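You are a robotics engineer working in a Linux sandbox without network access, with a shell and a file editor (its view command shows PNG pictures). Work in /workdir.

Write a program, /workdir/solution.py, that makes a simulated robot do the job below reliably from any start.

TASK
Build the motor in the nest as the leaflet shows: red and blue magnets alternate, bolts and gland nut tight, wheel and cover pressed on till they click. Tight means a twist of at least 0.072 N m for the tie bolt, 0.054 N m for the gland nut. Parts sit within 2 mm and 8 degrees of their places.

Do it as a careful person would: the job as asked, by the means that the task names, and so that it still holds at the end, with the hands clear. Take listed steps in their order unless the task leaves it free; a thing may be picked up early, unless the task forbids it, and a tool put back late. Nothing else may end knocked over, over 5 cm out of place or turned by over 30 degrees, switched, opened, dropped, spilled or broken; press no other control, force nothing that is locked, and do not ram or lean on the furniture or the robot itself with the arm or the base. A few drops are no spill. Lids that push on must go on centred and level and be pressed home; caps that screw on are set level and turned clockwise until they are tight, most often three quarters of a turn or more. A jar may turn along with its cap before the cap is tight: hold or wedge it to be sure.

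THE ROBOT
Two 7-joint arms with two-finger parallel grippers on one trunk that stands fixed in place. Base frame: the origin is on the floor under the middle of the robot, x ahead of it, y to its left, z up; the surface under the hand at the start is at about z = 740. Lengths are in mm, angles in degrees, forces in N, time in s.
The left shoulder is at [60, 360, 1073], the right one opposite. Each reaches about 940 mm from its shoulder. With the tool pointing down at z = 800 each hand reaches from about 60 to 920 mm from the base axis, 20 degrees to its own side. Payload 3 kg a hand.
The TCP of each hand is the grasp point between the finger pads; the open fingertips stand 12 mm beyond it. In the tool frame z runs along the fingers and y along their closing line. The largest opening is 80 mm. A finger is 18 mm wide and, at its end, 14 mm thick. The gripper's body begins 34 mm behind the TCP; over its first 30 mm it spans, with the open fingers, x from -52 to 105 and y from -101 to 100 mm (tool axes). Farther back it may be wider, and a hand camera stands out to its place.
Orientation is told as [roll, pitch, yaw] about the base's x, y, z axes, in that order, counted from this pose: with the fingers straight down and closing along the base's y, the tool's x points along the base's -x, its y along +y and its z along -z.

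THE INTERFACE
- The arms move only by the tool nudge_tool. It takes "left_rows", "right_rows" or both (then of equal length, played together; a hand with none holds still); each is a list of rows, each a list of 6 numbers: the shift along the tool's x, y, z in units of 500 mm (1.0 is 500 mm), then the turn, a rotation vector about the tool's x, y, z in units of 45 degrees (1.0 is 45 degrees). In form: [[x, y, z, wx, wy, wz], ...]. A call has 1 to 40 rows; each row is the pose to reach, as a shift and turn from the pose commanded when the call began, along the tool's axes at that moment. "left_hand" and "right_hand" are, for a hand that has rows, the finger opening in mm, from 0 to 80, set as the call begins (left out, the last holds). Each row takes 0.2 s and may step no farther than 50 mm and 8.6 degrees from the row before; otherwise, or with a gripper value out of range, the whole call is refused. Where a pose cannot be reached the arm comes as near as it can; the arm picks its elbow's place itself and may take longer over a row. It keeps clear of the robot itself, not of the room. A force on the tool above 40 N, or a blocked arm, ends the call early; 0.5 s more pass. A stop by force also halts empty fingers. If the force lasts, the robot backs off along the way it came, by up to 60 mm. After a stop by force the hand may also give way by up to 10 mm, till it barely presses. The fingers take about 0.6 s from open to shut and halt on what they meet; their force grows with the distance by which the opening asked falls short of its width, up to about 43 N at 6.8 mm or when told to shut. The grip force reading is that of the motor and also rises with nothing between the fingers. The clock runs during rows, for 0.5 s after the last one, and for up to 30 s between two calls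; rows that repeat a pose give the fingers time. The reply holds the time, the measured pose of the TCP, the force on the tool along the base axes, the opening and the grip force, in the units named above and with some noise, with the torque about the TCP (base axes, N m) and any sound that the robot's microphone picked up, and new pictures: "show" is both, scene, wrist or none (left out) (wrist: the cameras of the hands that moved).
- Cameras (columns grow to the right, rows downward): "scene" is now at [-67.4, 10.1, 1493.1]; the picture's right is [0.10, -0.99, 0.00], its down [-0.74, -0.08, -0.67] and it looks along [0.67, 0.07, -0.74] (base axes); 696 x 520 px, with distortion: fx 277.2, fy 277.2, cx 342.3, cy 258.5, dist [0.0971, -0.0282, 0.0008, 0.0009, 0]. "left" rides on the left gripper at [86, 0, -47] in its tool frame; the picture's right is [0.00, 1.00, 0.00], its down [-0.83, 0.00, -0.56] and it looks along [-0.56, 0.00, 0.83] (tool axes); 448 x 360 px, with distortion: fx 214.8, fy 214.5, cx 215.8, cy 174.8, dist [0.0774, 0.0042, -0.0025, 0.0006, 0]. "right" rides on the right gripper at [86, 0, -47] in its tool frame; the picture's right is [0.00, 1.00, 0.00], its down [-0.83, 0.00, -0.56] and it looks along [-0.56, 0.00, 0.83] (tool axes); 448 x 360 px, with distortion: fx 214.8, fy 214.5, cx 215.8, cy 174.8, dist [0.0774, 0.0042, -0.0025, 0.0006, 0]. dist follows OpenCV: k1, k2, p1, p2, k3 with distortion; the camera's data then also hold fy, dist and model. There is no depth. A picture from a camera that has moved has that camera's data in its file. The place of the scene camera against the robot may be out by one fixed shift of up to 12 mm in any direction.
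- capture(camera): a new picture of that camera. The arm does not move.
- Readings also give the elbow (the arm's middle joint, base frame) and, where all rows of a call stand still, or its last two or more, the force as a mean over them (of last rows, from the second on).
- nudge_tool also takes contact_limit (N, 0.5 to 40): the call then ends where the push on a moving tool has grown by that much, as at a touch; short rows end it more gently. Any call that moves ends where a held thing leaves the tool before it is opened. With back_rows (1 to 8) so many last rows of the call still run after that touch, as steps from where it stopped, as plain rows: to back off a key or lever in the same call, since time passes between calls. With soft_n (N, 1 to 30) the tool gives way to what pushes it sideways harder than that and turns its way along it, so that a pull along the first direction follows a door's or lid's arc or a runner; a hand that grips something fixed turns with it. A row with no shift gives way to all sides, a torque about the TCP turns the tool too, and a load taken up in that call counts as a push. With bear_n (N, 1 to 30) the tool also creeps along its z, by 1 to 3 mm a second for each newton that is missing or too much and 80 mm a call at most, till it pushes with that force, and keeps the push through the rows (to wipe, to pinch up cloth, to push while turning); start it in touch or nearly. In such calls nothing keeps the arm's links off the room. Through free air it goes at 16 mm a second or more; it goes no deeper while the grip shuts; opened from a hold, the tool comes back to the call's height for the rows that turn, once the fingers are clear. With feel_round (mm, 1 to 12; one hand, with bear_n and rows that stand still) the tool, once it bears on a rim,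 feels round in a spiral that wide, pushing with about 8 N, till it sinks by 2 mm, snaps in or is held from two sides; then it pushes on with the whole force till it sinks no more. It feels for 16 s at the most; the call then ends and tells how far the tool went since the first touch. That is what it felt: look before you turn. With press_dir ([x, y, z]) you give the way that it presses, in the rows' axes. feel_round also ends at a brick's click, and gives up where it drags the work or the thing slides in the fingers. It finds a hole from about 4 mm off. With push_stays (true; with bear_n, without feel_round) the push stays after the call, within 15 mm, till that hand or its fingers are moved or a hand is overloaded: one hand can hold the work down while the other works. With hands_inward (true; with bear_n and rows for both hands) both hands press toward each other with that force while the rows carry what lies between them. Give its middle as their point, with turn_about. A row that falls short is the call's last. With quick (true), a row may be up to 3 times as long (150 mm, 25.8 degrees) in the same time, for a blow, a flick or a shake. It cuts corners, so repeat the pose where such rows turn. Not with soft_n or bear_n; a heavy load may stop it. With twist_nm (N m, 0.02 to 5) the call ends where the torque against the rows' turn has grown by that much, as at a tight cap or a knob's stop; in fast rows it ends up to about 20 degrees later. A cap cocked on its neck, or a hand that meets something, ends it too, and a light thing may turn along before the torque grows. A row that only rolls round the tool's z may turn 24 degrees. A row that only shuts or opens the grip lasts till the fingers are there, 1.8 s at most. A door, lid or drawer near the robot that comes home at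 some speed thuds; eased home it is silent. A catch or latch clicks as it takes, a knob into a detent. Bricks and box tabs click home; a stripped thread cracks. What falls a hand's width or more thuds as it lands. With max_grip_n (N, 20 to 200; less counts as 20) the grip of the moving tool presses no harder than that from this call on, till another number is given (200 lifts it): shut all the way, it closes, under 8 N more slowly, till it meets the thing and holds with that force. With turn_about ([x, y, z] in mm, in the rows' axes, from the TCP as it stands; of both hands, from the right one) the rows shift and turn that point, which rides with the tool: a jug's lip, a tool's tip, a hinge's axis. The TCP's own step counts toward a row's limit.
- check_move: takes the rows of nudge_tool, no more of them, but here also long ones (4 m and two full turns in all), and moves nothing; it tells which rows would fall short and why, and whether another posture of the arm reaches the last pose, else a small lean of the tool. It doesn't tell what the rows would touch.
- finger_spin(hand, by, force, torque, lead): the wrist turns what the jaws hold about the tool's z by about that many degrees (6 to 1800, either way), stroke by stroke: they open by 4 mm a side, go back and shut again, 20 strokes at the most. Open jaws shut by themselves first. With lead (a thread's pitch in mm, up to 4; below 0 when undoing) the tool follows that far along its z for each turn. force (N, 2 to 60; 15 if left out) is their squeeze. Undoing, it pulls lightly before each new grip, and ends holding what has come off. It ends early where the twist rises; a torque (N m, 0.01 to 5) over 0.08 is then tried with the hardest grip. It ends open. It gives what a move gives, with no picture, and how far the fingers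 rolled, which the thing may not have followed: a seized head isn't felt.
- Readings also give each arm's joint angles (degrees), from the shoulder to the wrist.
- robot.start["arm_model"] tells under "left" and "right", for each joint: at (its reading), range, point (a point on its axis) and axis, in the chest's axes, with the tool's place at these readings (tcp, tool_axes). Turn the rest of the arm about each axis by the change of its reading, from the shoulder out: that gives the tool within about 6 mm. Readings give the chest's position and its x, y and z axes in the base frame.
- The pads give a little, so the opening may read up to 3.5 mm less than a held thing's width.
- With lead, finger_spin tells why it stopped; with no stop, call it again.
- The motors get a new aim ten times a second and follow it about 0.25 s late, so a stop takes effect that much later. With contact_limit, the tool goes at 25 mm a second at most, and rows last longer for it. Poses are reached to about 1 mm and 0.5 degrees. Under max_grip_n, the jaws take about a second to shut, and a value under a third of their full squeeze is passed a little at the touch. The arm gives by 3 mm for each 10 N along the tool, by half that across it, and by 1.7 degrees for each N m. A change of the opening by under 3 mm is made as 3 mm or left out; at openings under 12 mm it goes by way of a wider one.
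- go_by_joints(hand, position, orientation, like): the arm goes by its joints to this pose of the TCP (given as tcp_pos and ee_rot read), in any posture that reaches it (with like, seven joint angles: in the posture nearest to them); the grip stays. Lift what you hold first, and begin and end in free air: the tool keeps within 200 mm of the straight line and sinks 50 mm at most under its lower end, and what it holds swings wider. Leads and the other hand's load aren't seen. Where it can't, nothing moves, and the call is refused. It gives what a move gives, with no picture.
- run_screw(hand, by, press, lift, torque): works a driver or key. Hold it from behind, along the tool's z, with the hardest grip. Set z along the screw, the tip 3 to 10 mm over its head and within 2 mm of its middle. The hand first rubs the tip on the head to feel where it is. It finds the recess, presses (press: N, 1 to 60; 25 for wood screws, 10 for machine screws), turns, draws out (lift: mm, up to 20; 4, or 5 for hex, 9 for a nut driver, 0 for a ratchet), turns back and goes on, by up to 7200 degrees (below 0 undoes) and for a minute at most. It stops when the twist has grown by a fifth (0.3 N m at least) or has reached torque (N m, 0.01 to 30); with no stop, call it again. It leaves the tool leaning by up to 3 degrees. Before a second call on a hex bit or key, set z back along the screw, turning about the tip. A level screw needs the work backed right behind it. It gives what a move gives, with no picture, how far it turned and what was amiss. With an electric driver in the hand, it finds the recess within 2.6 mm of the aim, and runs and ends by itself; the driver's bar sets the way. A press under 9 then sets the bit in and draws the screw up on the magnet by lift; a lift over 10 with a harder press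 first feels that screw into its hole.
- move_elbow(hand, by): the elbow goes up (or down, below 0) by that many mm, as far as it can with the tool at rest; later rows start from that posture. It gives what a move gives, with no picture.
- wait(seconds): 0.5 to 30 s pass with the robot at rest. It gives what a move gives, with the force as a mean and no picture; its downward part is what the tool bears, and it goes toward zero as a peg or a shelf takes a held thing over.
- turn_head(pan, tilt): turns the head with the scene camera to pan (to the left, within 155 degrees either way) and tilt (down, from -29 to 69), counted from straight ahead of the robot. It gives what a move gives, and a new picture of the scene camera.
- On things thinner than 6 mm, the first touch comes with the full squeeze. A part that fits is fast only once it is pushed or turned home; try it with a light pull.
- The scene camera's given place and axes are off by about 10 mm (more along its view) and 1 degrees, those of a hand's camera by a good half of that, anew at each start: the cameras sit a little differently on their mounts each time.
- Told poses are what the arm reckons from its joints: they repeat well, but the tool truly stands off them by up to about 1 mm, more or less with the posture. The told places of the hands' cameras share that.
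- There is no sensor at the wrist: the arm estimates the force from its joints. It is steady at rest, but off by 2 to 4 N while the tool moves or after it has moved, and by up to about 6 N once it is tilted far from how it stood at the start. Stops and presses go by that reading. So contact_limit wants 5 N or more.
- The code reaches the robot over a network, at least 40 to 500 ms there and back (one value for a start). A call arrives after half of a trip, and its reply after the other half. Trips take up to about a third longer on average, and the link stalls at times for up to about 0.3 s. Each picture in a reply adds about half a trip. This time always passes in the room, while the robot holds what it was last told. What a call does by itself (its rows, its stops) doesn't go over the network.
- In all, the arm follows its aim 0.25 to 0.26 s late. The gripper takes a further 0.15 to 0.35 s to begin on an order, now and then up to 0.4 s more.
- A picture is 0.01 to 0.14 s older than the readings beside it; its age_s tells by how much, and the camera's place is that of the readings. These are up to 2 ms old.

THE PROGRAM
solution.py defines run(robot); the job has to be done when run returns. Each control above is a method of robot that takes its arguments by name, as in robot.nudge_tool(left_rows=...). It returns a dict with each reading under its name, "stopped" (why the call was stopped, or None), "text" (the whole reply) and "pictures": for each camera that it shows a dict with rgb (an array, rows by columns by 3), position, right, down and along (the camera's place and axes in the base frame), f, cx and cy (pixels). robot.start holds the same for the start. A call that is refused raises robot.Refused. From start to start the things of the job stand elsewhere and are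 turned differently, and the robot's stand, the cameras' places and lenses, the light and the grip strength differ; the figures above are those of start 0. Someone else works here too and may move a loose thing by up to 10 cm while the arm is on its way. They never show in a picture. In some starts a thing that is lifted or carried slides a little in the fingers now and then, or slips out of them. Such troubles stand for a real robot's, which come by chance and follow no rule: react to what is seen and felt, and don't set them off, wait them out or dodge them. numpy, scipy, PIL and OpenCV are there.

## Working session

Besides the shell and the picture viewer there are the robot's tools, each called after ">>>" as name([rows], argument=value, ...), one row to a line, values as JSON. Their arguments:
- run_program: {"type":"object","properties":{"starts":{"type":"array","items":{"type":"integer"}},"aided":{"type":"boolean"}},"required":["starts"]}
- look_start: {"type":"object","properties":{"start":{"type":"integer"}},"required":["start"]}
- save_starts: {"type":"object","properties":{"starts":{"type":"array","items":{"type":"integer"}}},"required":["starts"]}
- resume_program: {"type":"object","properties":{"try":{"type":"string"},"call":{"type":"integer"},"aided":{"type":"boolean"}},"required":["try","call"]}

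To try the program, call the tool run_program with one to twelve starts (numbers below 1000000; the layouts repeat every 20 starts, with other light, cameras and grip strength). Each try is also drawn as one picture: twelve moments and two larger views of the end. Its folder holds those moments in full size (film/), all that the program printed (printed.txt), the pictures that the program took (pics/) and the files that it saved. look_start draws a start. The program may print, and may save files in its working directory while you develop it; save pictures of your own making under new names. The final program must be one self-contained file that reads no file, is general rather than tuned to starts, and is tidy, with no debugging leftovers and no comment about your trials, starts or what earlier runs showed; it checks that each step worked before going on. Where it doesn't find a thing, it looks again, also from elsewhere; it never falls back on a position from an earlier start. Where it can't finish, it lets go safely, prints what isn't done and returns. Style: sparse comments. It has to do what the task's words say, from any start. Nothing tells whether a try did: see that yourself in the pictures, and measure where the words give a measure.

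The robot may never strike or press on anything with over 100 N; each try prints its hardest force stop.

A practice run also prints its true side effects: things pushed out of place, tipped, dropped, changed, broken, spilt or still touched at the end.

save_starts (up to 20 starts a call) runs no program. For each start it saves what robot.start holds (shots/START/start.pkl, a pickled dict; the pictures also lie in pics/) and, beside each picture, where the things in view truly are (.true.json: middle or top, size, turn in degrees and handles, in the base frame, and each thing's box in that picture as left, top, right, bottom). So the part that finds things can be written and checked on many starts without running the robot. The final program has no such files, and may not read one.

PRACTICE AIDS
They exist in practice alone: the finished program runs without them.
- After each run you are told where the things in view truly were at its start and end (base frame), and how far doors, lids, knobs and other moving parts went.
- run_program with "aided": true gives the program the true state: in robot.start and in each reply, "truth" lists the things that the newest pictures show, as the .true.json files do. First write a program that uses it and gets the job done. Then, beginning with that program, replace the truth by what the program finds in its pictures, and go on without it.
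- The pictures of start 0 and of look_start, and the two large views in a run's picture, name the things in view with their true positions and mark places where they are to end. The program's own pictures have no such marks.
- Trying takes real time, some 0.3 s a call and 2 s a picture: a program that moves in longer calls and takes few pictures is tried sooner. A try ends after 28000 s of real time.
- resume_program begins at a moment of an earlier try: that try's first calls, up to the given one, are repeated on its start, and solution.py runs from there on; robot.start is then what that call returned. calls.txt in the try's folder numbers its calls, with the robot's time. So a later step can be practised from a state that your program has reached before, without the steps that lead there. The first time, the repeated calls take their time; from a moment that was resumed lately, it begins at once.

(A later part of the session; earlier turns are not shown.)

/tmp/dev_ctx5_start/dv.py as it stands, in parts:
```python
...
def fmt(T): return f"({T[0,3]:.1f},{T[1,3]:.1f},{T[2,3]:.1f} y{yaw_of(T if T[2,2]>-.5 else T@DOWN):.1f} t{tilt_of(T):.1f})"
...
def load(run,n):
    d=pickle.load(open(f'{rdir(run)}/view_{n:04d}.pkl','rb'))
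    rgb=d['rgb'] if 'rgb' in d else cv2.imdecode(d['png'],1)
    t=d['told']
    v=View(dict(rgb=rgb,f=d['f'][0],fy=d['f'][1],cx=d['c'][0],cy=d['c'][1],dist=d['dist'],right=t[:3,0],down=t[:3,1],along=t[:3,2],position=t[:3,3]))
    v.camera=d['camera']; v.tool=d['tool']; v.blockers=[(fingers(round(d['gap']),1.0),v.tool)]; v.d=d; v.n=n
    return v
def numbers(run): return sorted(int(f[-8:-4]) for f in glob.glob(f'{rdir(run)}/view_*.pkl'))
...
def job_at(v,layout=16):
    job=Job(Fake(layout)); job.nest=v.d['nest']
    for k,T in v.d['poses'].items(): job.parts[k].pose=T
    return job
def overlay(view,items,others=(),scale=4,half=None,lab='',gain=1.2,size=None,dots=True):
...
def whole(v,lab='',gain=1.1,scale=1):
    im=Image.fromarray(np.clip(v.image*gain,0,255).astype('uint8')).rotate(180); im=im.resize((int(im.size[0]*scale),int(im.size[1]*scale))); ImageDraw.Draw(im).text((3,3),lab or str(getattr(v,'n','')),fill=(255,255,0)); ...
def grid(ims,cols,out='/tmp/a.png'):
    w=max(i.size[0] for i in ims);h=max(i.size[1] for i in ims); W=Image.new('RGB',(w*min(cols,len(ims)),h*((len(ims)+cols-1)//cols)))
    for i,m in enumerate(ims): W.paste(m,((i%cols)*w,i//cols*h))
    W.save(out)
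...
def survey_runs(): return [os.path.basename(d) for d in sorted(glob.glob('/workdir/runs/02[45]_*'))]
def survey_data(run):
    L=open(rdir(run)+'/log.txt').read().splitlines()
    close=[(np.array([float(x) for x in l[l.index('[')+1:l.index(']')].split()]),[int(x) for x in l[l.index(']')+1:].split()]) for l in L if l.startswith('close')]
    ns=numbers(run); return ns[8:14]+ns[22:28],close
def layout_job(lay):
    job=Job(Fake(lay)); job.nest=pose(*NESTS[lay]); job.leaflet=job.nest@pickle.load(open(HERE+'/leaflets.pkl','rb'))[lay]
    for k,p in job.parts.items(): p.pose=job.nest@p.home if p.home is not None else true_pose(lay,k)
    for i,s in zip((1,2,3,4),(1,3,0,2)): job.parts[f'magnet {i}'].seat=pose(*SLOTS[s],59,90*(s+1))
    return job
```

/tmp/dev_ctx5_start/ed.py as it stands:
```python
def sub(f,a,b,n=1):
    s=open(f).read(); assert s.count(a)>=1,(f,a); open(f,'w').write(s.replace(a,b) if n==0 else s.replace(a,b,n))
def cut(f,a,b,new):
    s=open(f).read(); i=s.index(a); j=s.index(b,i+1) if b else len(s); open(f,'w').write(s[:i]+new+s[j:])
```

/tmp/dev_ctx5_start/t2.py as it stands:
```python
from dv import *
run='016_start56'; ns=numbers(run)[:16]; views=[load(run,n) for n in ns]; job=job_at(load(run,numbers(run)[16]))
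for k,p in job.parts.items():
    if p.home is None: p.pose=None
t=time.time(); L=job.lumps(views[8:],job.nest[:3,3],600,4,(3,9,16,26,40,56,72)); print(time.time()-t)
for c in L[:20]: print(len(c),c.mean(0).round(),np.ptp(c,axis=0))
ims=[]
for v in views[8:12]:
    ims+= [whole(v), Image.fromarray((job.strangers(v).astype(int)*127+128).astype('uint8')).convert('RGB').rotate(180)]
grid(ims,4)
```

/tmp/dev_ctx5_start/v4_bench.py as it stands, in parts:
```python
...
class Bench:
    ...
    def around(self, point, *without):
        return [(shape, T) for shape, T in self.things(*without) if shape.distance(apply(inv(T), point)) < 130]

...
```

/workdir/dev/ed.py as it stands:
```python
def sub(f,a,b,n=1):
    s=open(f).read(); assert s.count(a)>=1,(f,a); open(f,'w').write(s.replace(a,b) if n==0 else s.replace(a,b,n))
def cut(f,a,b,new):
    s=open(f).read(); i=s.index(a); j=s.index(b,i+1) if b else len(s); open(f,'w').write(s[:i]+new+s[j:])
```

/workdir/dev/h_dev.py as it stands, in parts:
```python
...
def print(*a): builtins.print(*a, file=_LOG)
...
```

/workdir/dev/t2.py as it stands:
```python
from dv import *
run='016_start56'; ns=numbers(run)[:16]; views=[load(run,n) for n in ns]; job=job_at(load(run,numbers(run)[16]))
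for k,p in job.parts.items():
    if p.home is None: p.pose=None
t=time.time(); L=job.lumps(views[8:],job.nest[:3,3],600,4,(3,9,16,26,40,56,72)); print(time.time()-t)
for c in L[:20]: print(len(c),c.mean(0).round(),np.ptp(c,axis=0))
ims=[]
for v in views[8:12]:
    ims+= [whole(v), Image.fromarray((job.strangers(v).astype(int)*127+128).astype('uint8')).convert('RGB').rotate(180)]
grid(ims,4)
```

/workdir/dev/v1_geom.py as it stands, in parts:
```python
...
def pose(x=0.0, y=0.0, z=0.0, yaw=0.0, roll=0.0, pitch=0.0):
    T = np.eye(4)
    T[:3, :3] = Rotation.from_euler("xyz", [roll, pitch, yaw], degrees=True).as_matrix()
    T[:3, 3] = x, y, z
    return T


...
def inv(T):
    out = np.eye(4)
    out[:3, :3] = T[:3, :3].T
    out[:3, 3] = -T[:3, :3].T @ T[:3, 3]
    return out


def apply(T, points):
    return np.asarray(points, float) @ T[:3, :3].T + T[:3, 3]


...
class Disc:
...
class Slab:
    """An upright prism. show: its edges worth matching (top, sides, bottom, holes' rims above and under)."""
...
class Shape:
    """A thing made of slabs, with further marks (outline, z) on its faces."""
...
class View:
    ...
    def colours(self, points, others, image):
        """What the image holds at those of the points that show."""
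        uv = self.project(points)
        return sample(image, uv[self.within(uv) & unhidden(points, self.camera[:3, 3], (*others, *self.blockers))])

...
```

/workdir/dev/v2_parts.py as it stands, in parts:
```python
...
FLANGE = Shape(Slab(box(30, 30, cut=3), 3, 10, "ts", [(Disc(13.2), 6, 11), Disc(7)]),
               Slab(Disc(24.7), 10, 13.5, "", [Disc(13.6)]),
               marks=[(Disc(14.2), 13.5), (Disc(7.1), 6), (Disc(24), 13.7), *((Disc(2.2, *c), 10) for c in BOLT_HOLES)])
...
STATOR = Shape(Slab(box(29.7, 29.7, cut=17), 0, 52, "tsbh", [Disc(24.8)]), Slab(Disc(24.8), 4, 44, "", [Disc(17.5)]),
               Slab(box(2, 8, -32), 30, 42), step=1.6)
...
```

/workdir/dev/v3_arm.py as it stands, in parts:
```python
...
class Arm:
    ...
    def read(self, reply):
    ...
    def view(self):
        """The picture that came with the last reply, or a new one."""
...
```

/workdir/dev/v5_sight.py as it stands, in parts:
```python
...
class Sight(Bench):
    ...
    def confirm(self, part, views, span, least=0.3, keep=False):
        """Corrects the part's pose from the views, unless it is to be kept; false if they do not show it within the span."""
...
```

```bash
cd /workdir/runs; cut -c1-190 026_start36/log.txt | head -70; echo; cut -c1-190 026_start226/log.txt | head -50
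```

```text
== g  t=0
   [11 move_elbow] left hand out of reach, approached as far as the arm can: row 1
   [14 move_elbow] left hand out of reach, approached as far as the arm can: row 1
   [16 move_elbow] left hand out of reach, approached as far as the arm can: row 1
calibrated left [-1.01  0.58 -1.31 -0.18  0.39 -0.05] bias [ 0.22  0.1  -0.18] (569.7,-49.9,740.0 y0.0 t0.0)
   [32 move_elbow] right hand out of reach, approached as far as the arm can: row 1
   [37 move_elbow] right hand out of reach, approached as far as the arm can: row 1
   [40 move_elbow] right hand out of reach, approached as far as the arm can: row 1
calibrated right [-0.07 -2.21 -4.06  0.06  0.01  0.32] bias [ 0.11 -0.05  0.72] (569.7,-49.9,740.0 y0.0 t0.0)
   [53 move_elbow] right hand out of reach, approached as far as the arm can: row 1
   [55 move_elbow] right hand out of reach, approached as far as the arm can: row 1
   [57 move_elbow] right hand out of reach, approached as far as the arm can: row 1
   [59 move_elbow] right hand out of reach, approached as far as the arm can: row 1
   [71 move_elbow] right hand out of reach, approached as far as the arm can: row 1
   [73 move_elbow] right hand out of reach, approached as far as the arm can: row 1
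   [75 move_elbow] right hand out of reach, approached as far as the arm can: row 1
   found flange (-157.9,117.8,-2.5 y42.1 t0.3) [array([-158.,  118.,    7.])]
   found rotor (154.8,162.1,0.2 y1.6 t0.2) [array([155., 162.,  57.])]
   found stator (-142.6,-84.6,-0.1 y-150.1 t0.2) [array([-140.,  -84.,   26.])]
   found shield (-61.6,340.8,0.2 y43.4 t0.3) [array([-62., 341.,  12.])]
   found wheel (39.1,-346.4,0.1 y-0.0 t0.1) [array([  40., -347.,    5.])]
   found cover (-119.1,-407.0,0.1 y-0.0 t0.2) [array([-119., -408.,   16.])]
   found gland nut (-247.3,-226.3,-0.0 y-0.0 t0.2) []
## state 76 t=259 ok
== fit flange t=259
   [77 move_elbow] right hand out of reach, approached as far as the arm can: row 1
   confirm v78 True 0.78 [ 0.01 -0.54  0.82  0.13 -0.32 -0.04] (-158.9,119.3,-1.7 y42.0 t0.0) TRUE[-158, 118, 7] z0..13 y-48 t0
   [79 move_elbow] right hand out of reach, approached as far as the arm can: row 1
   confirm v80 True 0.8 [-0.08  0.19  0.58  0.1  -0.    0.04] (-156.9,119.5,-1.1 y42.0 t0.1) TRUE[-158, 118, 7] z0..13 y-48 t0
   confirm v80 True 0.73 [-0.34 -0.71  1.88 -0.2  -0.08 -0.08] (-158.2,118.5,0.2 y41.9 t0.2) TRUE[-158, 118, 7] z0..13 y-48 t0
   gripped right (-0.1,-0.0,15.1 y-0.0 t179.8) lean 0 cost 6 gap 59.4 j [-84. -46. 138. 120.  56.  36. -28.]
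   in hand v84 0.65 [-0.27 -0.1   0.63  0.07  0.34  0.08] load (0.1,-0.0,45.8 y-0.0 t0.4) TRUE[0, 0, 53] z46..60 y-90 t0
   lowered to 0.2 (0.1,-0.0,37.2 y-0.0 t0.1) force [-0.3 -0.7  3. ]
   [88 move_elbow] right hand out of reach, approached as far as the arm can: row 1
   [91 move_elbow] right hand out of reach, approached as far as the arm can: row 1
   inspect v92 True 0.72 [-0.18 -0.18  0.81 -0.47  0.06 -0.02] | rival 0.72 (-0.2,-0.3,37.8 y-0.0 t0.5) TRUE[0, 0, 44] z37..51 y-90 t0 | base None
## state 92 t=297 ok
== fit front bearing t=297
   [93 move_elbow] right hand out of reach, approached as far as the arm can: row 1
   confirm v96 True 0.74 [ 0.37  0.06 -0.21 -0.09  0.01 -0.  ] (80.4,211.1,16.8 y-0.0 t0.1) TRUE[80, 211, 21] z17..25 y-90 t0
   confirm v97 True 0.71 [ 0.42  0.15  0.   -0.17 -0.08 -0.  ] (79.8,211.2,16.8 y-0.0 t0.3) TRUE[80, 211, 21] z17..25 y-90 t0
   confirm v97 True 0.69 [-0.05  0.03 -0.44 -0.24 -0.24  0.01] (80.3,211.1,16.3 y0.0 t0.4) TRUE[80, 211, 21] z17..25 y-90 t0
   gripped left (-0.4,0.2,14.0 y-20.0 t179.8) lean 0 cost 2 gap 24.5 j [ 27.  40.  -8. 109.  11.  31.  -8.]
   [102 ] row 3 (left): touch
   ASIDE (-39.2,159.9,-0.5 y0.2 t0.2)
   confirm v105 True 0.77 [ 0.13  0.26  0.03 -0.09 -0.02  0.  ] (-39.4,160.3,0.0 y-0.0 t0.1) TRUE[-40, 160, 4] z0..8 y-91 t0
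   confirm v106 True 0.71 [ 0.01  0.47  0.   -0.11 -0.07  0.01] (-40.4,160.7,0.0 y-0.0 t0.2) TRUE[-40, 160, 4] z0..8 y-91 t0
   confirm v106 True 0.7 [-0.12 -0.13 -0.84 -0.22 -0.09  0.01] (-39.5,160.1,-0.8 y-0.0 t0.3) TRUE[-40, 160, 4] z0..8 y-91 t0
   gripped left (-0.1,0.0,14.4 y-30.0 t179.8) lean 0 cost 2 gap 25.0 j [ 33.  32.  -4. 128.   7.  19.  -7.]
   ASIDE (-39.4,160.0,-0.9 y-0.0 t0.2)
   confirm v114 True 0.76 [ 0.51  0.07  0.07 -0.07 -0.01  0.  ] (-39.0,160.1,0.1 y-0.0 t0.1) TRUE[-40, 160, 4] z0..8 y-91 t0
   confirm v115 True 0.72 [-0.05 -0.25  0.05 -0.04 -0.02  0.  ] (-40.0,160.8,0.1 y-0.0 t0.1) TRUE[-40, 160, 4] z0..8 y-91 t0
   confirm v115 True 0.68 [-0.16  0.02 -0.78 -0.11 -0.22  0.01] (-39.2,160.1,-0.7 y-0.0 t0.3) TRUE[-40, 160, 4] z0..8 y-91 t0
   gripped left (-0.5,0.3,14.1 y-30.0 t179.9) lean 1 cost 2 gap 25.0 j [ 32.  32.  -3. 128.   6.  19.  -6.]
   [120 ] row 3 (left): touch
   ASIDE (-39.3,160.4,-0.6 y-0.2 t0.2)
   confirm v123 True 0.77 [-0.41  0.    0.08 -0.09 -0.01 -0.  ] (-38.9,161.0,0.1 y-0.1 t0.1) TRUE[-40, 161, 4] z0..8 y-91 t0
   confirm v124 True 0.72 [-0.08  0.07  0.06 -0.08  0.02  0.  ] (-40.0,161.1,0.1 y-0.0 t0.2) TRUE[-40, 161, 4] z0..8 y-91 t0
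   confirm v124 True 0.73 [ 0.79 -0.32 -0.72 -0.12  0.06 -0.01] (-39.1,160.7,-0.6 y-0.1 t0.2) TRUE[-40, 161, 4] z0..8 y-91 t0
   gripped left (-0.4,0.3,14.6 y-30.0 t180.0) lean 0 cost 2 gap 24.8 j [ 32.  32.  -3. 128.   5.  19.  -6.]
   ASIDE (-39.2,159.8,-0.6 y0.4 t0.1)
   confirm v132 True 0.76 [ 0.34 -0.21  0.09 -0.07 -0.01  0.  ] (-39.2,159.8,0.1 y-0.0 t0.1) TRUE[-40, 160, 4] z0..8 y-91 t0
   confirm v133 True 0.71 [-0.01 -0.38  0.05 -0.19 -0.11  0.  ] (-40.2,160.4,0.1 y-0.0 t0.3) TRUE[-40, 160, 4] z0..8 y-91 t0
   confirm v133 True 0.68 [-0.13 -0.05 -0.78 -0.22 -0.21  0.01] (-39.3,159.8,-0.7 y-0.0 t0.4) TRUE[-40, 160, 4] z0..8 y-91 t0
   gripped left (0.0,-0.0,14.9 y-30.0 t179.9) lean 0 cost 2 gap 24.8 j [ 31.  32.  -2. 128.   4.  19.  -5.]
   [138 ] row 3 (left): touch
   ASIDE (-39.9,160.3,-0.6 y-0.0 t0.2)
   confirm v141 True 0.71 [ 0.15 -0.41  0.09 -0.06 -0.   -0.01] (-39.4,160.6,0.1 y-0.1 t0.1) TRUE[-40, 160, 4] z0..8 y-91 t0
   confirm v142 True 0.73 [-0.01  0.38 -0.04 -0.16 -0.09  0.01] (-40.4,161.0,0.0 y-0.0 t0.2) TRUE[-40, 160, 4] z0..8 y-91 t0
   confirm v142 True 0.7 [-0.16 -0.18 -0.83 -0.2  -0.2   0.01] (-39.5,160.4,-0.7 y-0.0 t0.3) TRUE[-40, 160, 4] z0..8 y-91 t0

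== g  t=0
   [11 move_elbow] left hand out of reach, approached as far as the arm can: row 1
   [15 move_elbow] left hand out of reach, approached as far as the arm can: row 1
calibrated left [ 3.95 -3.37 -3.8  -0.23  0.53 -0.16] bias [-0.09  0.21 -0.05] (569.6,49.3,740.0 y0.0 t0.0)
   [31 move_elbow] right hand out of reach, approached as far as the arm can: row 1
   [34 move_elbow] right hand out of reach, approached as far as the arm can: row 1
   [36 move_elbow] right hand out of reach, approached as far as the arm can: row 1
calibrated right [-0.59 -1.14  3.4  -0.44 -0.21  0.1 ] bias [-0.04  0.52  0.48] (569.6,49.3,740.0 y0.0 t0.0)
   [67 move_elbow] left hand out of reach, approached as far as the arm can: row 1
   [70 move_elbow] left hand out of reach, approached as far as the arm can: row 1
   [79 move_elbow] right hand out of reach, approached as far as the arm can: row 1
   [89 move_elbow] left hand out of reach, approached as far as the arm can: row 1
   [92 move_elbow] left hand out of reach, approached as far as the arm can: row 1
   [106 move_elbow] right hand out of reach, approached as far as the arm can: row 1
   [117 move_elbow] left hand out of reach, approached as far as the arm can: row 1
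   recognise v115 15 0.19 (-53.9,13.5,100.9 y-92.4 t155.3) 
   [119 move_elbow] left hand out of reach, approached as far as the arm can: row 1
   recognise v121 10 0.21 (-46.4,12.3,27.2 y-55.0 t58.4) 
   recognise v126 3 0.12 (307.3,-187.6,279.9 y-62.6 t155.4) 
the stator was not found
   [139 move_elbow] left hand out of reach, approached as far as the arm can: row 1
   [143 move_elbow] left hand out of reach, approached as far as the arm can: row 1
calibrated left [ 3.86 -3.26 -3.8  -0.21  0.56 -0.19] bias [0.05 0.09 0.06] (569.6,49.4,740.0 y0.1 t0.0)
   [160 move_elbow] right hand out of reach, approached as far as the arm can: row 1
   [163 move_elbow] right hand out of reach, approached as far as the arm can: row 1
   [165 move_elbow] right hand out of reach, approached as far as the arm can: row 1
calibrated right [-0.7  -1.39  3.97 -0.47 -0.19  0.1 ] bias [0.33 0.32 0.28] (569.6,49.4,740.0 y0.1 t0.0)
   [198 move_elbow] left hand out of reach, approached as far as the arm can: row 1
   [207 move_elbow] right hand out of reach, approached as far as the arm can: row 1
   [217 move_elbow] left hand out of reach, approached as far as the arm can: row 1
   [231 move_elbow] right hand out of reach, approached as far as the arm can: row 1
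   [242 move_elbow] left hand out of reach, approached as far as the arm can: row 1
   recognise v240 21 0.17 (-21.5,4.8,70.4 y174.5 t89.9) 
   [244 move_elbow] left hand out of reach, approached as far as the arm can: row 1
   recognise v246 14 0.21 (-45.6,12.4,27.7 y-54.9 t58.3) 
   recognise v251 4 0.12 (305.2,-217.1,262.4 y46.4 t90.0) 
the stator was not found
## state 253 t=950 FAILED
== withdraw  t=950
   [254 move_elbow] right hand out of reach, approached as far as the arm can: row 1
## state 256 t=961 ok
```

```bash
cd /workdir/dev; python3 - <<'EOF'
from ed import *
sub('v2_parts.py','''               Slab(Disc(24.7), 10, 13.5, "", [Disc(13.6)]),''','''               Slab(Disc(24.7), 10, 13.5, "", [Disc(13.6)]), Slab(Disc(19), 0, 3, "", [Disc(7)]),''')
EOF
cat > /tmp/t.py <<'EOF'
exec(open('/workdir/dev/dv.py').read())
run='026_start226'
ns=numbers(run); print(ns)
vs=[load(run,n) for n in ns if 40<n<100]
for v in vs: print(v.n,v.d['side'],fmt(inv(v.d['nest'])@v.tool), v.d['poses']['stator'] is not None)
grid([whole(v,scale=.6) for v in vs[:30]],6)
EOF
python3 /tmp/t.py; grep -n "" ../runs/026_start226/calls.txt | sed -n 60,70p | cut -c1-200
```

```text
[6, 7, 8, 10, 12, 13, 14, 16, 18, 19, 20, 21, 22, 24, 26, 27, 28, 30, 32, 33, 35, 37, 39, 40, 41, 42, 43, 45, 46, 47, 48, 49, 52, 53, 54, 55, 56, 57, 58, 59, 60, 61, 63, 64, 65, 66, 69, 71, 72, 73, 74, 76, 78, 80, 81, 82, 83, 85, 87, 88, 90, 91, 93, 94, 96, 97, 98, 99, 100, 102, 105, 107, 108, 109, 110, 112, 115, 116, 118, 121, 122, 123, 126, 127, 128, 134, 135, 136, 138, 140, 141, 142, 144, 146, 147, 148, 149, 150, 152, 155, 156, 157, 159, 161, 162, 164, 166, 168, 169, 170, 171, 172, 174, 175, 176, 177, 178, 181, 182, 183, 184, 185, 186, 187, 188, 189, 190, 192, 193, 194, 195, 197, 199, 200, 201, 202, 204, 206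, 208, 209, 210, 211, 213, 215, 216, 218, 219, 221, 222, 223, 224, 225, 227, 230, 232, 233, 234, 235, 237, 240, 241, 243, 246, 247, 248, 251, 252, 253]
41 right (59.7,-420.2,299.8 y-0.1 t179.8) False
42 right (80.0,-129.8,300.9 y-0.1 t179.8) False
43 right (-29.7,-330.1,299.3 y89.6 t179.7) False
45 right (-30.0,-250.1,300.2 y-90.1 t179.8) False
46 right (28.1,-311.1,222.5 y10.3 t180.0) False
47 right (32.8,-247.4,192.6 y100.4 t179.8) False
48 right (41.4,-80.8,167.9 y30.8 t179.8) False
49 right (35.1,-78.4,166.9 y120.6 t179.6) False
52 left (-92.3,46.9,166.9 y-32.3 t179.8) False
53 left (-97.9,45.5,167.0 y-122.4 t179.8) False
54 left (-43.5,246.0,168.0 y-8.0 t179.7) False
55 left (-49.3,242.5,167.4 y-98.0 t179.7) False
56 left (272.7,310.2,167.4 y-0.3 t179.8) False
57 left (268.3,305.6,167.9 y-89.8 t179.7) False
58 left (161.9,368.1,167.4 y4.9 t179.9) False
59 left (158.2,363.0,168.5 y-85.2 t179.8) False
60 left (-199.8,352.1,168.2 y7.5 t179.6) False
61 left (-204.3,345.9,168.0 y-82.4 t179.9) False
63 left (-45.6,267.7,129.2 y76.4 t179.7) True
64 left (-26.8,239.7,129.1 y-8.5 t179.7) True
65 left (-55.0,218.6,129.2 y-98.2 t179.9) True
66 left (-76.5,242.9,128.4 y-178.2 t179.7) True
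69 left (-199.9,129.9,339.6 y-0.1 t180.0) True
71 left (-200.1,399.9,340.3 y-0.1 t179.9) True
72 left (60.3,419.3,339.0 y-0.1 t180.0) True
73 left (79.3,130.0,340.1 y-0.1 t179.9) True
74 left (-30.1,330.2,340.1 y-90.1 t179.7) True
76 left (-29.4,250.3,340.7 y89.9 t179.8) True
78 right (-199.4,-130.1,339.6 y-0.1 t179.5) True
80 right (-200.2,-399.7,340.4 y-0.0 t179.8) True
81 right (60.2,-420.4,339.1 y-0.0 t179.8) True
82 right (80.2,-130.2,339.9 y-0.0 t179.8) True
83 right (-29.8,-330.0,339.9 y89.7 t179.8) True
85 right (-30.0,-249.8,340.8 y-89.9 t179.7) True
87 left (-51.1,-4.6,167.3 y-34.4 t179.7) True
88 left (-58.5,-5.4,168.1 y-124.6 t179.9) True
90 left (-39.8,-13.6,167.6 y-34.6 t179.9) True
91 left (-54.1,-72.9,168.5 y-99.2 t179.9) True
93 left (-52.3,-27.1,167.3 y-36.5 t179.7) True
94 left (-59.5,-28.0,167.7 y-126.5 t179.9) True
96 left (-199.2,130.5,269.5 y-0.3 t179.8) True
97 left (-200.4,400.0,269.3 y-0.0 t179.9) True
98 left (60.2,420.2,269.8 y-0.0 t179.9) True
99 left (80.0,129.7,270.5 y0.0 t179.9) True
60:60 224.1 s nudge_tool
61:61 228.5 s nudge_tool
62:62 233.9 s nudge_tool
63:63 237.0 s nudge_tool
64:64 241.3 s nudge_tool
65:65 245.8 s nudge_tool
66:66 249.8 s nudge_tool
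67:67 250.9 s move_elbow
68:68 255.6 s nudge_tool
69:69 258.7 s nudge_tool
70:70 260.9 s move_elbow
```

View /tmp/a.png

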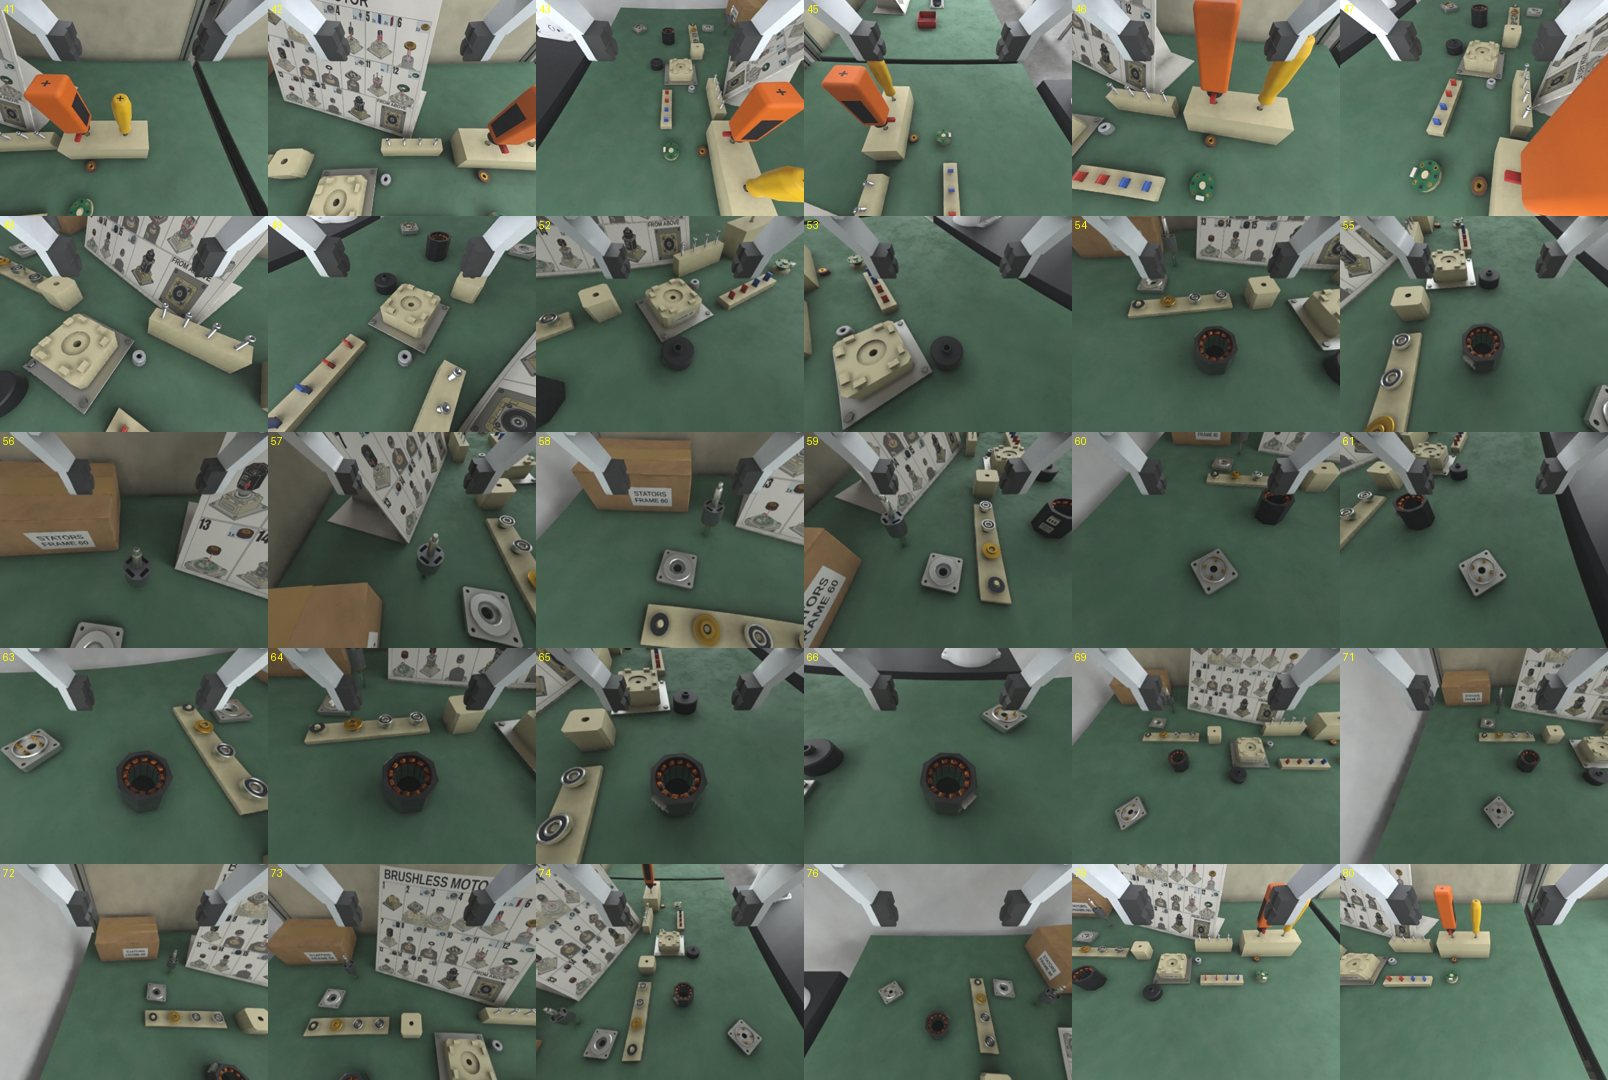

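```bash
cd /workdir/dev; cat > /tmp/t.py <<'EOF'
exec(open('/workdir/dev/dv.py').read())
run='026_start226'
vs=[load(run,n) for n in (63,64,65,66,54,55,59)]
job=job_at(vs[0],6); part=job.parts['stator']
middle, period = part.plug
spot = np.array([(0, y, z) for y in (-3, 0, 3) for z in (-1.5, 1.5)]) + middle
others=[(Shape(part.shape.slabs[0]), part.pose), *job.around(part.middle, part)]
for turn in range(0, 360, period):
    print(turn,[np.round(np.median(l.min(1))) if len(l) else None for l in [view.colours(apply(part.pose @ pose(yaw=turn), spot), others, view.image) for view in vs]])
print(fmt(part.pose))
grid([overlay(v,[(STATOR,part.pose)],size=400,gain=2,dots=False,lab=str(v.n)) for v in vs],4)
EOF
python3 /tmp/t.py
```

```text
0 [np.float32(46.0), np.float32(44.0), None, None, np.float32(47.0), None, None]
45 [np.float32(42.0), None, None, None, None, None, None]
90 [np.float32(50.0), None, None, np.float32(45.0), None, None, None]
135 [None, None, None, np.float32(37.0), None, None, np.float32(28.0)]
180 [None, None, np.float32(60.0), np.float32(72.0), None, np.float32(73.0), np.float32(59.0)]
225 [None, None, np.float32(32.0), None, None, np.float32(34.0), np.float32(27.0)]
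270 [None, np.float32(37.0), np.float32(44.0), None, np.float32(39.0), np.float32(45.0), None]
315 [None, np.float32(34.0), None, None, np.float32(36.0), None, None]
(519.5,294.2,740.1 y42.9 t0.2)
```

View /tmp/a.png

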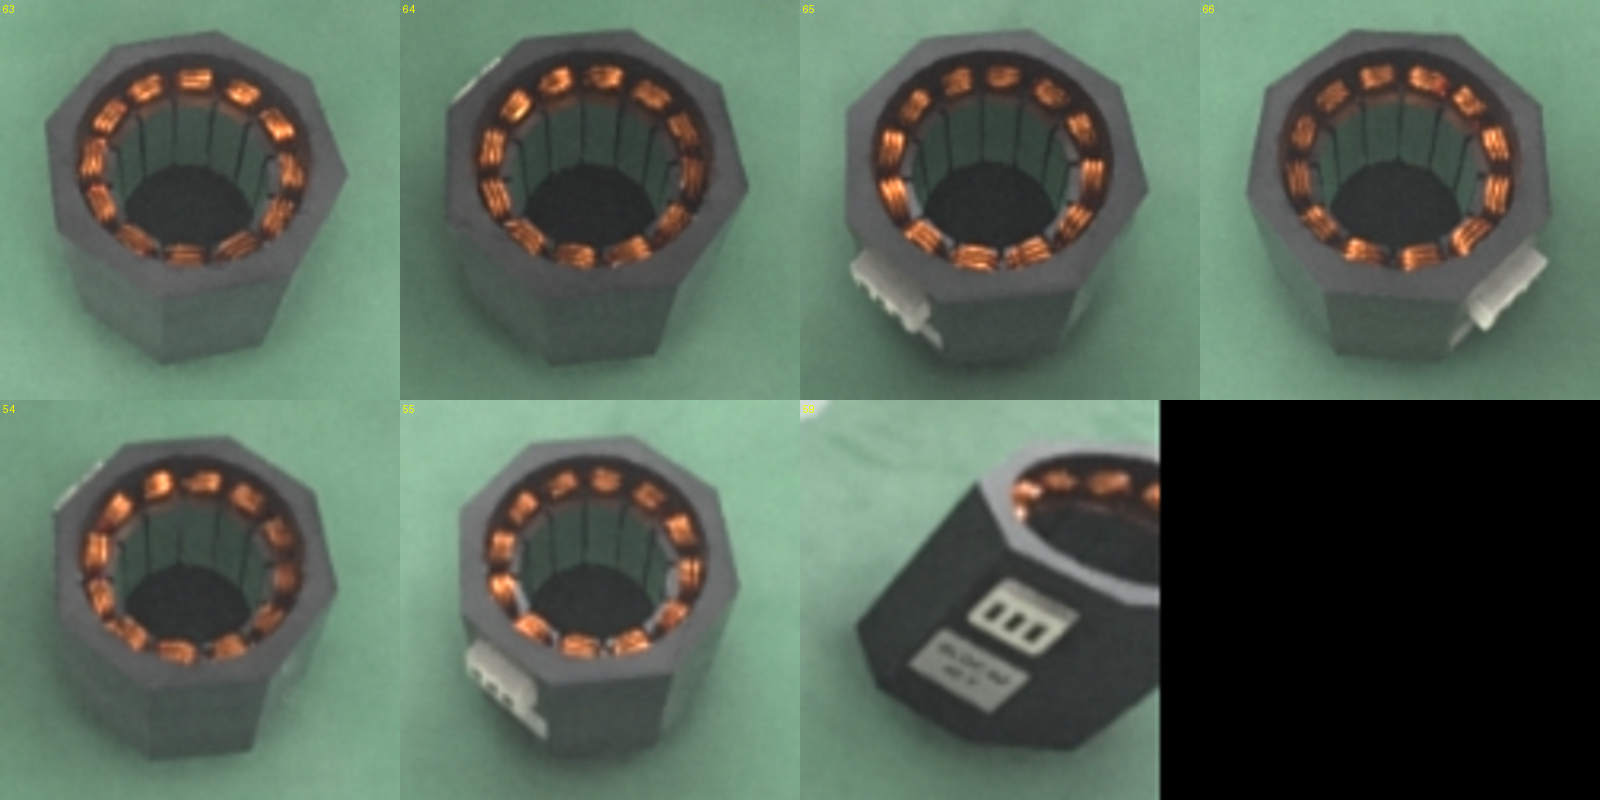

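```bash
cd /workdir/dev; cat > /tmp/t.py <<'EOF'
exec(open('/workdir/dev/dv.py').read())
def table(part,vs,others,spot,feat,q):
    out=[]
    for turn in range(0,360,45):
        L=np.vstack([v.colours(apply(part.pose@pose(yaw=turn),spot),others,v.image) for v in vs])
        out.append(np.percentile(feat(L),q) if len(L)>3 else 0)
    return np.array(out)
S1=np.array([(0,y,z) for y in (-3,0,3) for z in (-1.5,1.5)])+(-31,0,36)
S2=np.array([(0,y,z) for y in (-4,0,4) for z in (-2,2)])+(-32,0,39)
F={'min':lambda L:L.min(1),'2r-g':lambda L:np.maximum(2*L[:,0]-L[:,1],1),'r-|':lambda L:np.maximum(L[:,0]-1.0*np.abs(L[:,0]-L[:,1]),1)}
data=[]
for run in survey_runs():
    lay=int(run.split('start')[1])%20; ov,close=survey_data(run); job=layout_job(lay); part=job.parts['stator']
    c,ns=min(close,key=lambda c:np.linalg.norm(c[0][:2]+ (job.nest[:2,3] if abs(c[0][0])<350 and 0 else 0)-part.pose[:2,3]))
    c2,ns2=min(close,key=lambda c:np.linalg.norm(c[0][:2]+job.nest[:2,3]-part.pose[:2,3]))
    if np.linalg.norm(c2[:2]+job.nest[:2,3]-part.pose[:2,3])<np.linalg.norm(c[:2]-part.pose[:2,3]): ns=ns2
    vs=[load(run,n) for n in ns]; job.confirm(part,vs,7); data.append((lay,job,part,vs,[load(run,n) for n in ov]))
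vs=[load('026_start226',n) for n in (63,64,65,66)]; job=job_at(vs[0],6); part=job.parts['stator']; part.pose=part.pose@pose(yaw=180); data.append((226,job,part,vs,[]))
vs=[load('026_start226',n) for n in (54,55)]; data.append((226,job,part,vs,[load('026_start226',n) for n in (18,19,20,21,22,24)]))
for lay,job,part,vs,ov in data:
    others=[(Shape(part.shape.slabs[0]), part.pose), *job.around(part.middle, part)]
    o=[]
    for spot,f,q in ((S1,'min',50),(S2,'min',50),(S2,'2r-g',50),(S2,'2r-g',70),(S2,'r-|',60)):
        t=table(part,vs+ov,others,spot,F[f],q); o.append(f'{t[0]:4.0f}/{t[1:].max():3.0f}/{np.sort(t[1:])[-2]:3.0f}')
    print(lay,'  '.join(o))
EOF
OMP_NUM_THREADS=1 python3 /tmp/t.py
```

```text
0  124/ 54/ 50   134/ 66/ 51   155/ 53/ 41   162/ 55/ 54   155/ 55/ 53
1  142/ 51/ 50   146/ 73/ 63   189/ 65/ 54   206/ 67/ 64   177/ 67/ 64
2  115/ 67/ 41   130/ 64/ 43   160/ 57/ 39   175/ 59/ 57   154/ 57/ 56
3   97/ 52/ 46   118/ 69/ 50   104/ 59/ 48   150/ 61/ 61   134/ 61/ 49
4  144/ 50/ 49   145/ 53/ 50   184/ 55/ 42   195/ 73/ 50   167/ 56/ 43
5   80/ 60/ 45    83/ 58/ 46    91/ 44/ 35    95/ 46/ 46    92/ 44/ 38
6   99/ 64/ 57   103/ 83/ 74   130/ 70/ 60   135/ 74/ 66   117/ 72/ 62
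7  160/ 58/ 48   163/ 64/ 62   188/ 48/ 47   194/ 88/ 79   182/ 61/ 54
8   97/ 55/ 49   108/ 74/ 51   120/ 54/ 39   156/ 60/ 47   129/ 58/ 44
9   91/ 51/ 46   102/ 64/ 60   124/ 50/ 48   138/ 58/ 56   120/ 56/ 53
10  118/ 45/ 42   131/ 47/ 43   154/ 43/ 40   181/ 46/ 42   168/ 44/ 41
11  173/ 87/ 85   171/ 90/ 85   203/ 69/ 66   206/ 76/ 70   193/ 70/ 68
12  101/ 55/ 42   101/ 70/ 63    97/ 49/ 47   102/ 64/ 51   100/ 50/ 50
13  132/ 45/ 42   141/ 70/ 51   168/ 53/ 41   174/ 57/ 46   161/ 54/ 44
14  119/ 55/ 50   126/ 56/ 51   154/ 47/ 43   162/ 48/ 46   144/ 48/ 44
15   71/ 53/ 38    73/ 58/ 40    92/ 53/ 42    93/ 62/ 46    84/ 57/ 43
17  137/ 42/ 42   148/ 53/ 45   179/ 42/ 40   191/ 54/ 47   170/ 54/ 42
18  101/ 68/ 50   108/ 73/ 51   126/ 67/ 42   139/123/ 83   127/ 69/ 48
19   97/ 45/ 38    99/ 61/ 37   121/ 46/ 34   142/ 63/ 53   123/ 48/ 35
226   66/ 48/ 46    69/ 50/ 46    75/ 35/ 34    80/ 38/ 35    77/ 38/ 34
226   54/ 48/ 42    62/ 48/ 46    65/ 45/ 35    79/ 47/ 43    70/ 45/ 37
```

```bash
cd /workdir/dev; python3 - <<'EOF'
s=open('/tmp/t.py').read()
i=s.index('for lay,job,part,vs,ov in data:')
s=s[:i]+'''
S3=np.array([(0,y,z) for y in (-4,0,4) for z in (-2,2)])+(-32,0,13)
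S4=np.array([(x,y,0) for y in (-4,0,4) for x in (-1,0.5)])+(-32,0,41.5)
S5=np.array([(x,y,0) for y in (-4,0,4) for x in (-1,0.5)])+(-32,0,10.5)
for lay,job,part,vs,ov in data:
    others=[(Shape(part.shape.slabs[0]), part.pose), *job.around(part.middle, part)]
    print(lay,[round(table(part,vs+ov,others,spot,F['2r-g'],50)[0]) for spot in (S2,S3,S4,S5)])
'''
open('/tmp/t2.py','w').write(s)
EOF
OMP_NUM_THREADS=1 python3 /tmp/t2.py; grep -A25 "== fit flange" ../runs/026_start222/log.txt | grep -v move_elbow | cut -c1-200; grep -v move_elbow ../runs/026_start221/log.txt | head -22 | cut -c1-200
```

```text
0 [155, 48, 167, 42]
1 [189, 104, 197, 72]
2 [160, 103, 171, 47]
3 [104, 51, 113, 48]
4 [184, 95, 191, 69]
5 [91, 31, 91, 32]
6 [130, 39, 127, 38]
7 [188, 78, 188, 52]
8 [120, 55, 158, 33]
9 [124, 34, 131, 28]
10 [154, 66, 173, 64]
11 [203, 58, 194, 61]
12 [97, 28, 100, 26]
13 [168, 79, 179, 57]
14 [154, 80, 162, 64]
15 [92, 51, 92, 35]
17 [179, 58, 183, 52]
18 [126, 44, 136, 41]
19 [121, 48, 139, 38]
226 [75, 35, 75, 28]
226 [65, 28, 61, 28]
== fit flange t=272
   confirm v68 True 0.73 [ 0.18  0.21  0.5   0.38 -0.06 -0.12] (139.8,14.9,-2.3 y22.9 t0.7) TRUE[140, 15, 7] z0..13 y23 t0
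   [71 ] row 2 (right): touch
   confirm v75 True 0.8 [ 0.15  0.09  0.53 -0.36  0.03  0.04] (138.9,-7.0,-1.8 y23.0 t0.4) TRUE[140, -6, 7] z0..13 y23 t0
   DRAGGED right 80 lean 41 [ -0. -20.   0.] (138.9,-7.0,-1.8 y23.0 t0.4) False
   confirm v76 True 0.74 [-0.04  0.16  0.3   0.17  0.08 -0.02] (139.9,-5.8,-1.5 y22.9 t0.4) TRUE[140, -6, 7] z0..13 y23 t0
   confirm v77 True 0.81 [ 0.01  0.68  0.68 -0.26  0.18 -0.05] (138.8,-7.2,-0.8 y22.9 t0.1) TRUE[140, -6, 7] z0..13 y23 t0
   confirm v77 True 0.76 [ 0.82  0.03  2.03 -0.31  0.12 -0.01] (139.7,-6.9,0.6 y22.9 t0.2) TRUE[140, -6, 7] z0..13 y23 t0
   gripped right (0.7,0.0,16.5 y180.0 t155.0) lean 25 cost 47 gap 59.4 j [   9.   80.   24.   46.  -32.   33. -171.]
   [82 ] row 2 (right): touch
   ASIDE (-150.0,-19.3,0.6 y0.1 t0.2)
   confirm v85 True 0.69 [-0.1   0.33  0.71  0.34  0.    0.05] (-149.9,-17.5,-2.3 y0.0 t0.3) TRUE[-150, -18, 7] z0..13 y0 t0
   confirm v86 True 0.66 [-1.1   0.47  0.94 -0.21 -0.15  0.1 ] (-148.0,-19.1,-1.3 y0.1 t0.2) TRUE[-150, -18, 7] z0..13 y0 t0
   confirm v86 True 0.47 [ 0.03 -0.41  0.86  0.27 -0.18 -0.03] (-149.8,-18.9,-1.4 y-0.0 t0.6) TRUE[-150, -18, 7] z0..13 y0 t0
   gripped right (-0.2,0.0,16.0 y0.0 t179.9) lean 1 cost 6 gap 59.4 j [ 42.  38. -11. 116.  16.  26.  19.]
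   in hand v90 0.29 [ 0.13  0.25 -0.2  -0.48 -0.   -0.01] load (0.1,-0.5,47.2 y-0.1 t0.6) TRUE[0, 0, 55] z48..62 y0 t0
   lowered to -0.2 (0.1,0.2,37.1 y-0.2 t0.1) force [-0.7 -1.4 -0.7]
   inspect v96 True 0.6 [ 0.25 -0.03  0.94 -0.54 -0.32 -0.02] | rival 0.6 (0.3,-0.1,38.0 y-0.0 t0.7) TRUE[0, 1, 44] z37..51 y0 t0 | base None
## state 96 t=378 ok
== fit front bearing t=378
   confirm v99 True 0.71 [ 0.43  0.38 -0.19 -0.07  0.09  0.01] (80.4,211.4,16.8 y0.0 t0.1) TRUE[80, 212, 21] z17..25 y-90 t0
   confirm v100 True 0.68 [ 0.04  0.23 -0.17 -0.24 -0.24  0.02] (79.5,211.6,16.6 y0.0 t0.3) TRUE[80, 212, 21] z17..25 y-90 t0
   confirm v100 True 0.67 [-0.09 -0.18 -0.96 -0.1  -0.3   0.01] (80.4,211.2,15.9 y0.0 t0.3) TRUE[80, 212, 21] z17..25 y-90 t0
   gripped left (0.1,-0.0,14.4 y-20.0 t179.9) lean 0 cost 3 gap 24.4 j [18. 64. -5. 62.  6. 54. -7.]
   ASIDE (-49.5,140.3,-0.7 y-0.1 t0.3)
   confirm v108 True 0.69 [ 0.42 -0.16 -0.03 -0.03  0.04 -0.01] (-49.3,139.9,-0.0 y-0.0 t0.0) TRUE[-50, 140, 4] z0..8 y-91 t0
== g  t=0
calibrated left [-2.93 -2.73  0.69 -0.05 -0.37  0.27] bias [ 0.42  0.17 -0.26] (670.2,99.9,740.0 y0.1 t0.0)
calibrated right [0.98 1.81 0.7  0.25 0.32 0.69] bias [ 0.56 -0.6   0.98] (670.2,99.9,740.0 y0.1 t0.0)
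   found flange (-167.8,-159.9,-2.9 y0.9 t0.1) [array([-167., -161.,    7.])]
   found rotor (-10.6,141.8,0.3 y22.9 t0.1) [array([-11., 142.,  57.])]
   found stator (-4.2,449.0,0.2 y113.9 t0.3) [array([ -4., 446.,  26.])]
   found shield (-34.4,259.3,0.3 y68.5 t0.2) [array([-35., 259.,  12.])]
   found wheel (58.6,-244.6,0.0 y-0.0 t0.1) [array([  59., -245.,    5.])]
   found cover (20.0,-88.8,0.1 y-0.1 t0.1) [array([ 20., -89.,  16.])]
   found gland nut (206.0,-192.5,0.0 y-0.1 t0.1) [array([ 207., -192.,    8.])]
## state 63 t=220 ok
== fit flange t=220
   confirm v64 True 0.76 [-0.38  0.34  0.63 -0.43  0.05  0.07] (-167.2,-162.6,-2.3 y0.9 t0.3) TRUE[-167, -161, 7] z0..13 y-89 t0
   confirm v65 True 0.73 [-0.98 -0.47  1.09  0.24 -0.24 -0.02] (-165.1,-161.0,-1.2 y0.9 t0.3) TRUE[-167, -161, 7] z0..13 y-89 t0
   confirm v65 True 0.5 [-0.05  0.42  0.85 -0.1  -0.15  0.04] (-167.2,-162.2,-1.4 y1.0 t0.5) TRUE[-167, -161, 7] z0..13 y-89 t0
   gripped left (0.1,0.0,15.1 y0.0 t179.7) lean 1 cost 7 gap 59.4 j [ 40.  41.   4. 111.  -5.  27.  48.]
   in hand v69 0.29 [ 0.02 -0.02 -0.3   0.16 -0.01  0.16] load (-0.3,0.1,47.4 y-0.1 t0.3) TRUE[0, 0, 56] z49..62 y-90 t0
   lowered to 0.1 (-0.2,0.0,38.1 y0.4 t0.2) force [-1.7  0.8  0. ]
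   inspect v75 True 0.68 [0.29 0.13 1.16 0.52 0.3  0.47] | rival 0.68 (0.2,0.2,38.2 y0.5 t0.6) TRUE[0, 0, 44] z37..51 y-90 t0 | base None
## state 75 t=252 ok
== fit front bearing t=252
   confirm v76 True 0.82 [ 0.3  -0.01 -0.05 -0.12  0.07 -0.  ] (80.3,211.0,17.0 y-0.0 t0.1) TRUE[80, 211, 21] z17..25 y-90 t0
```

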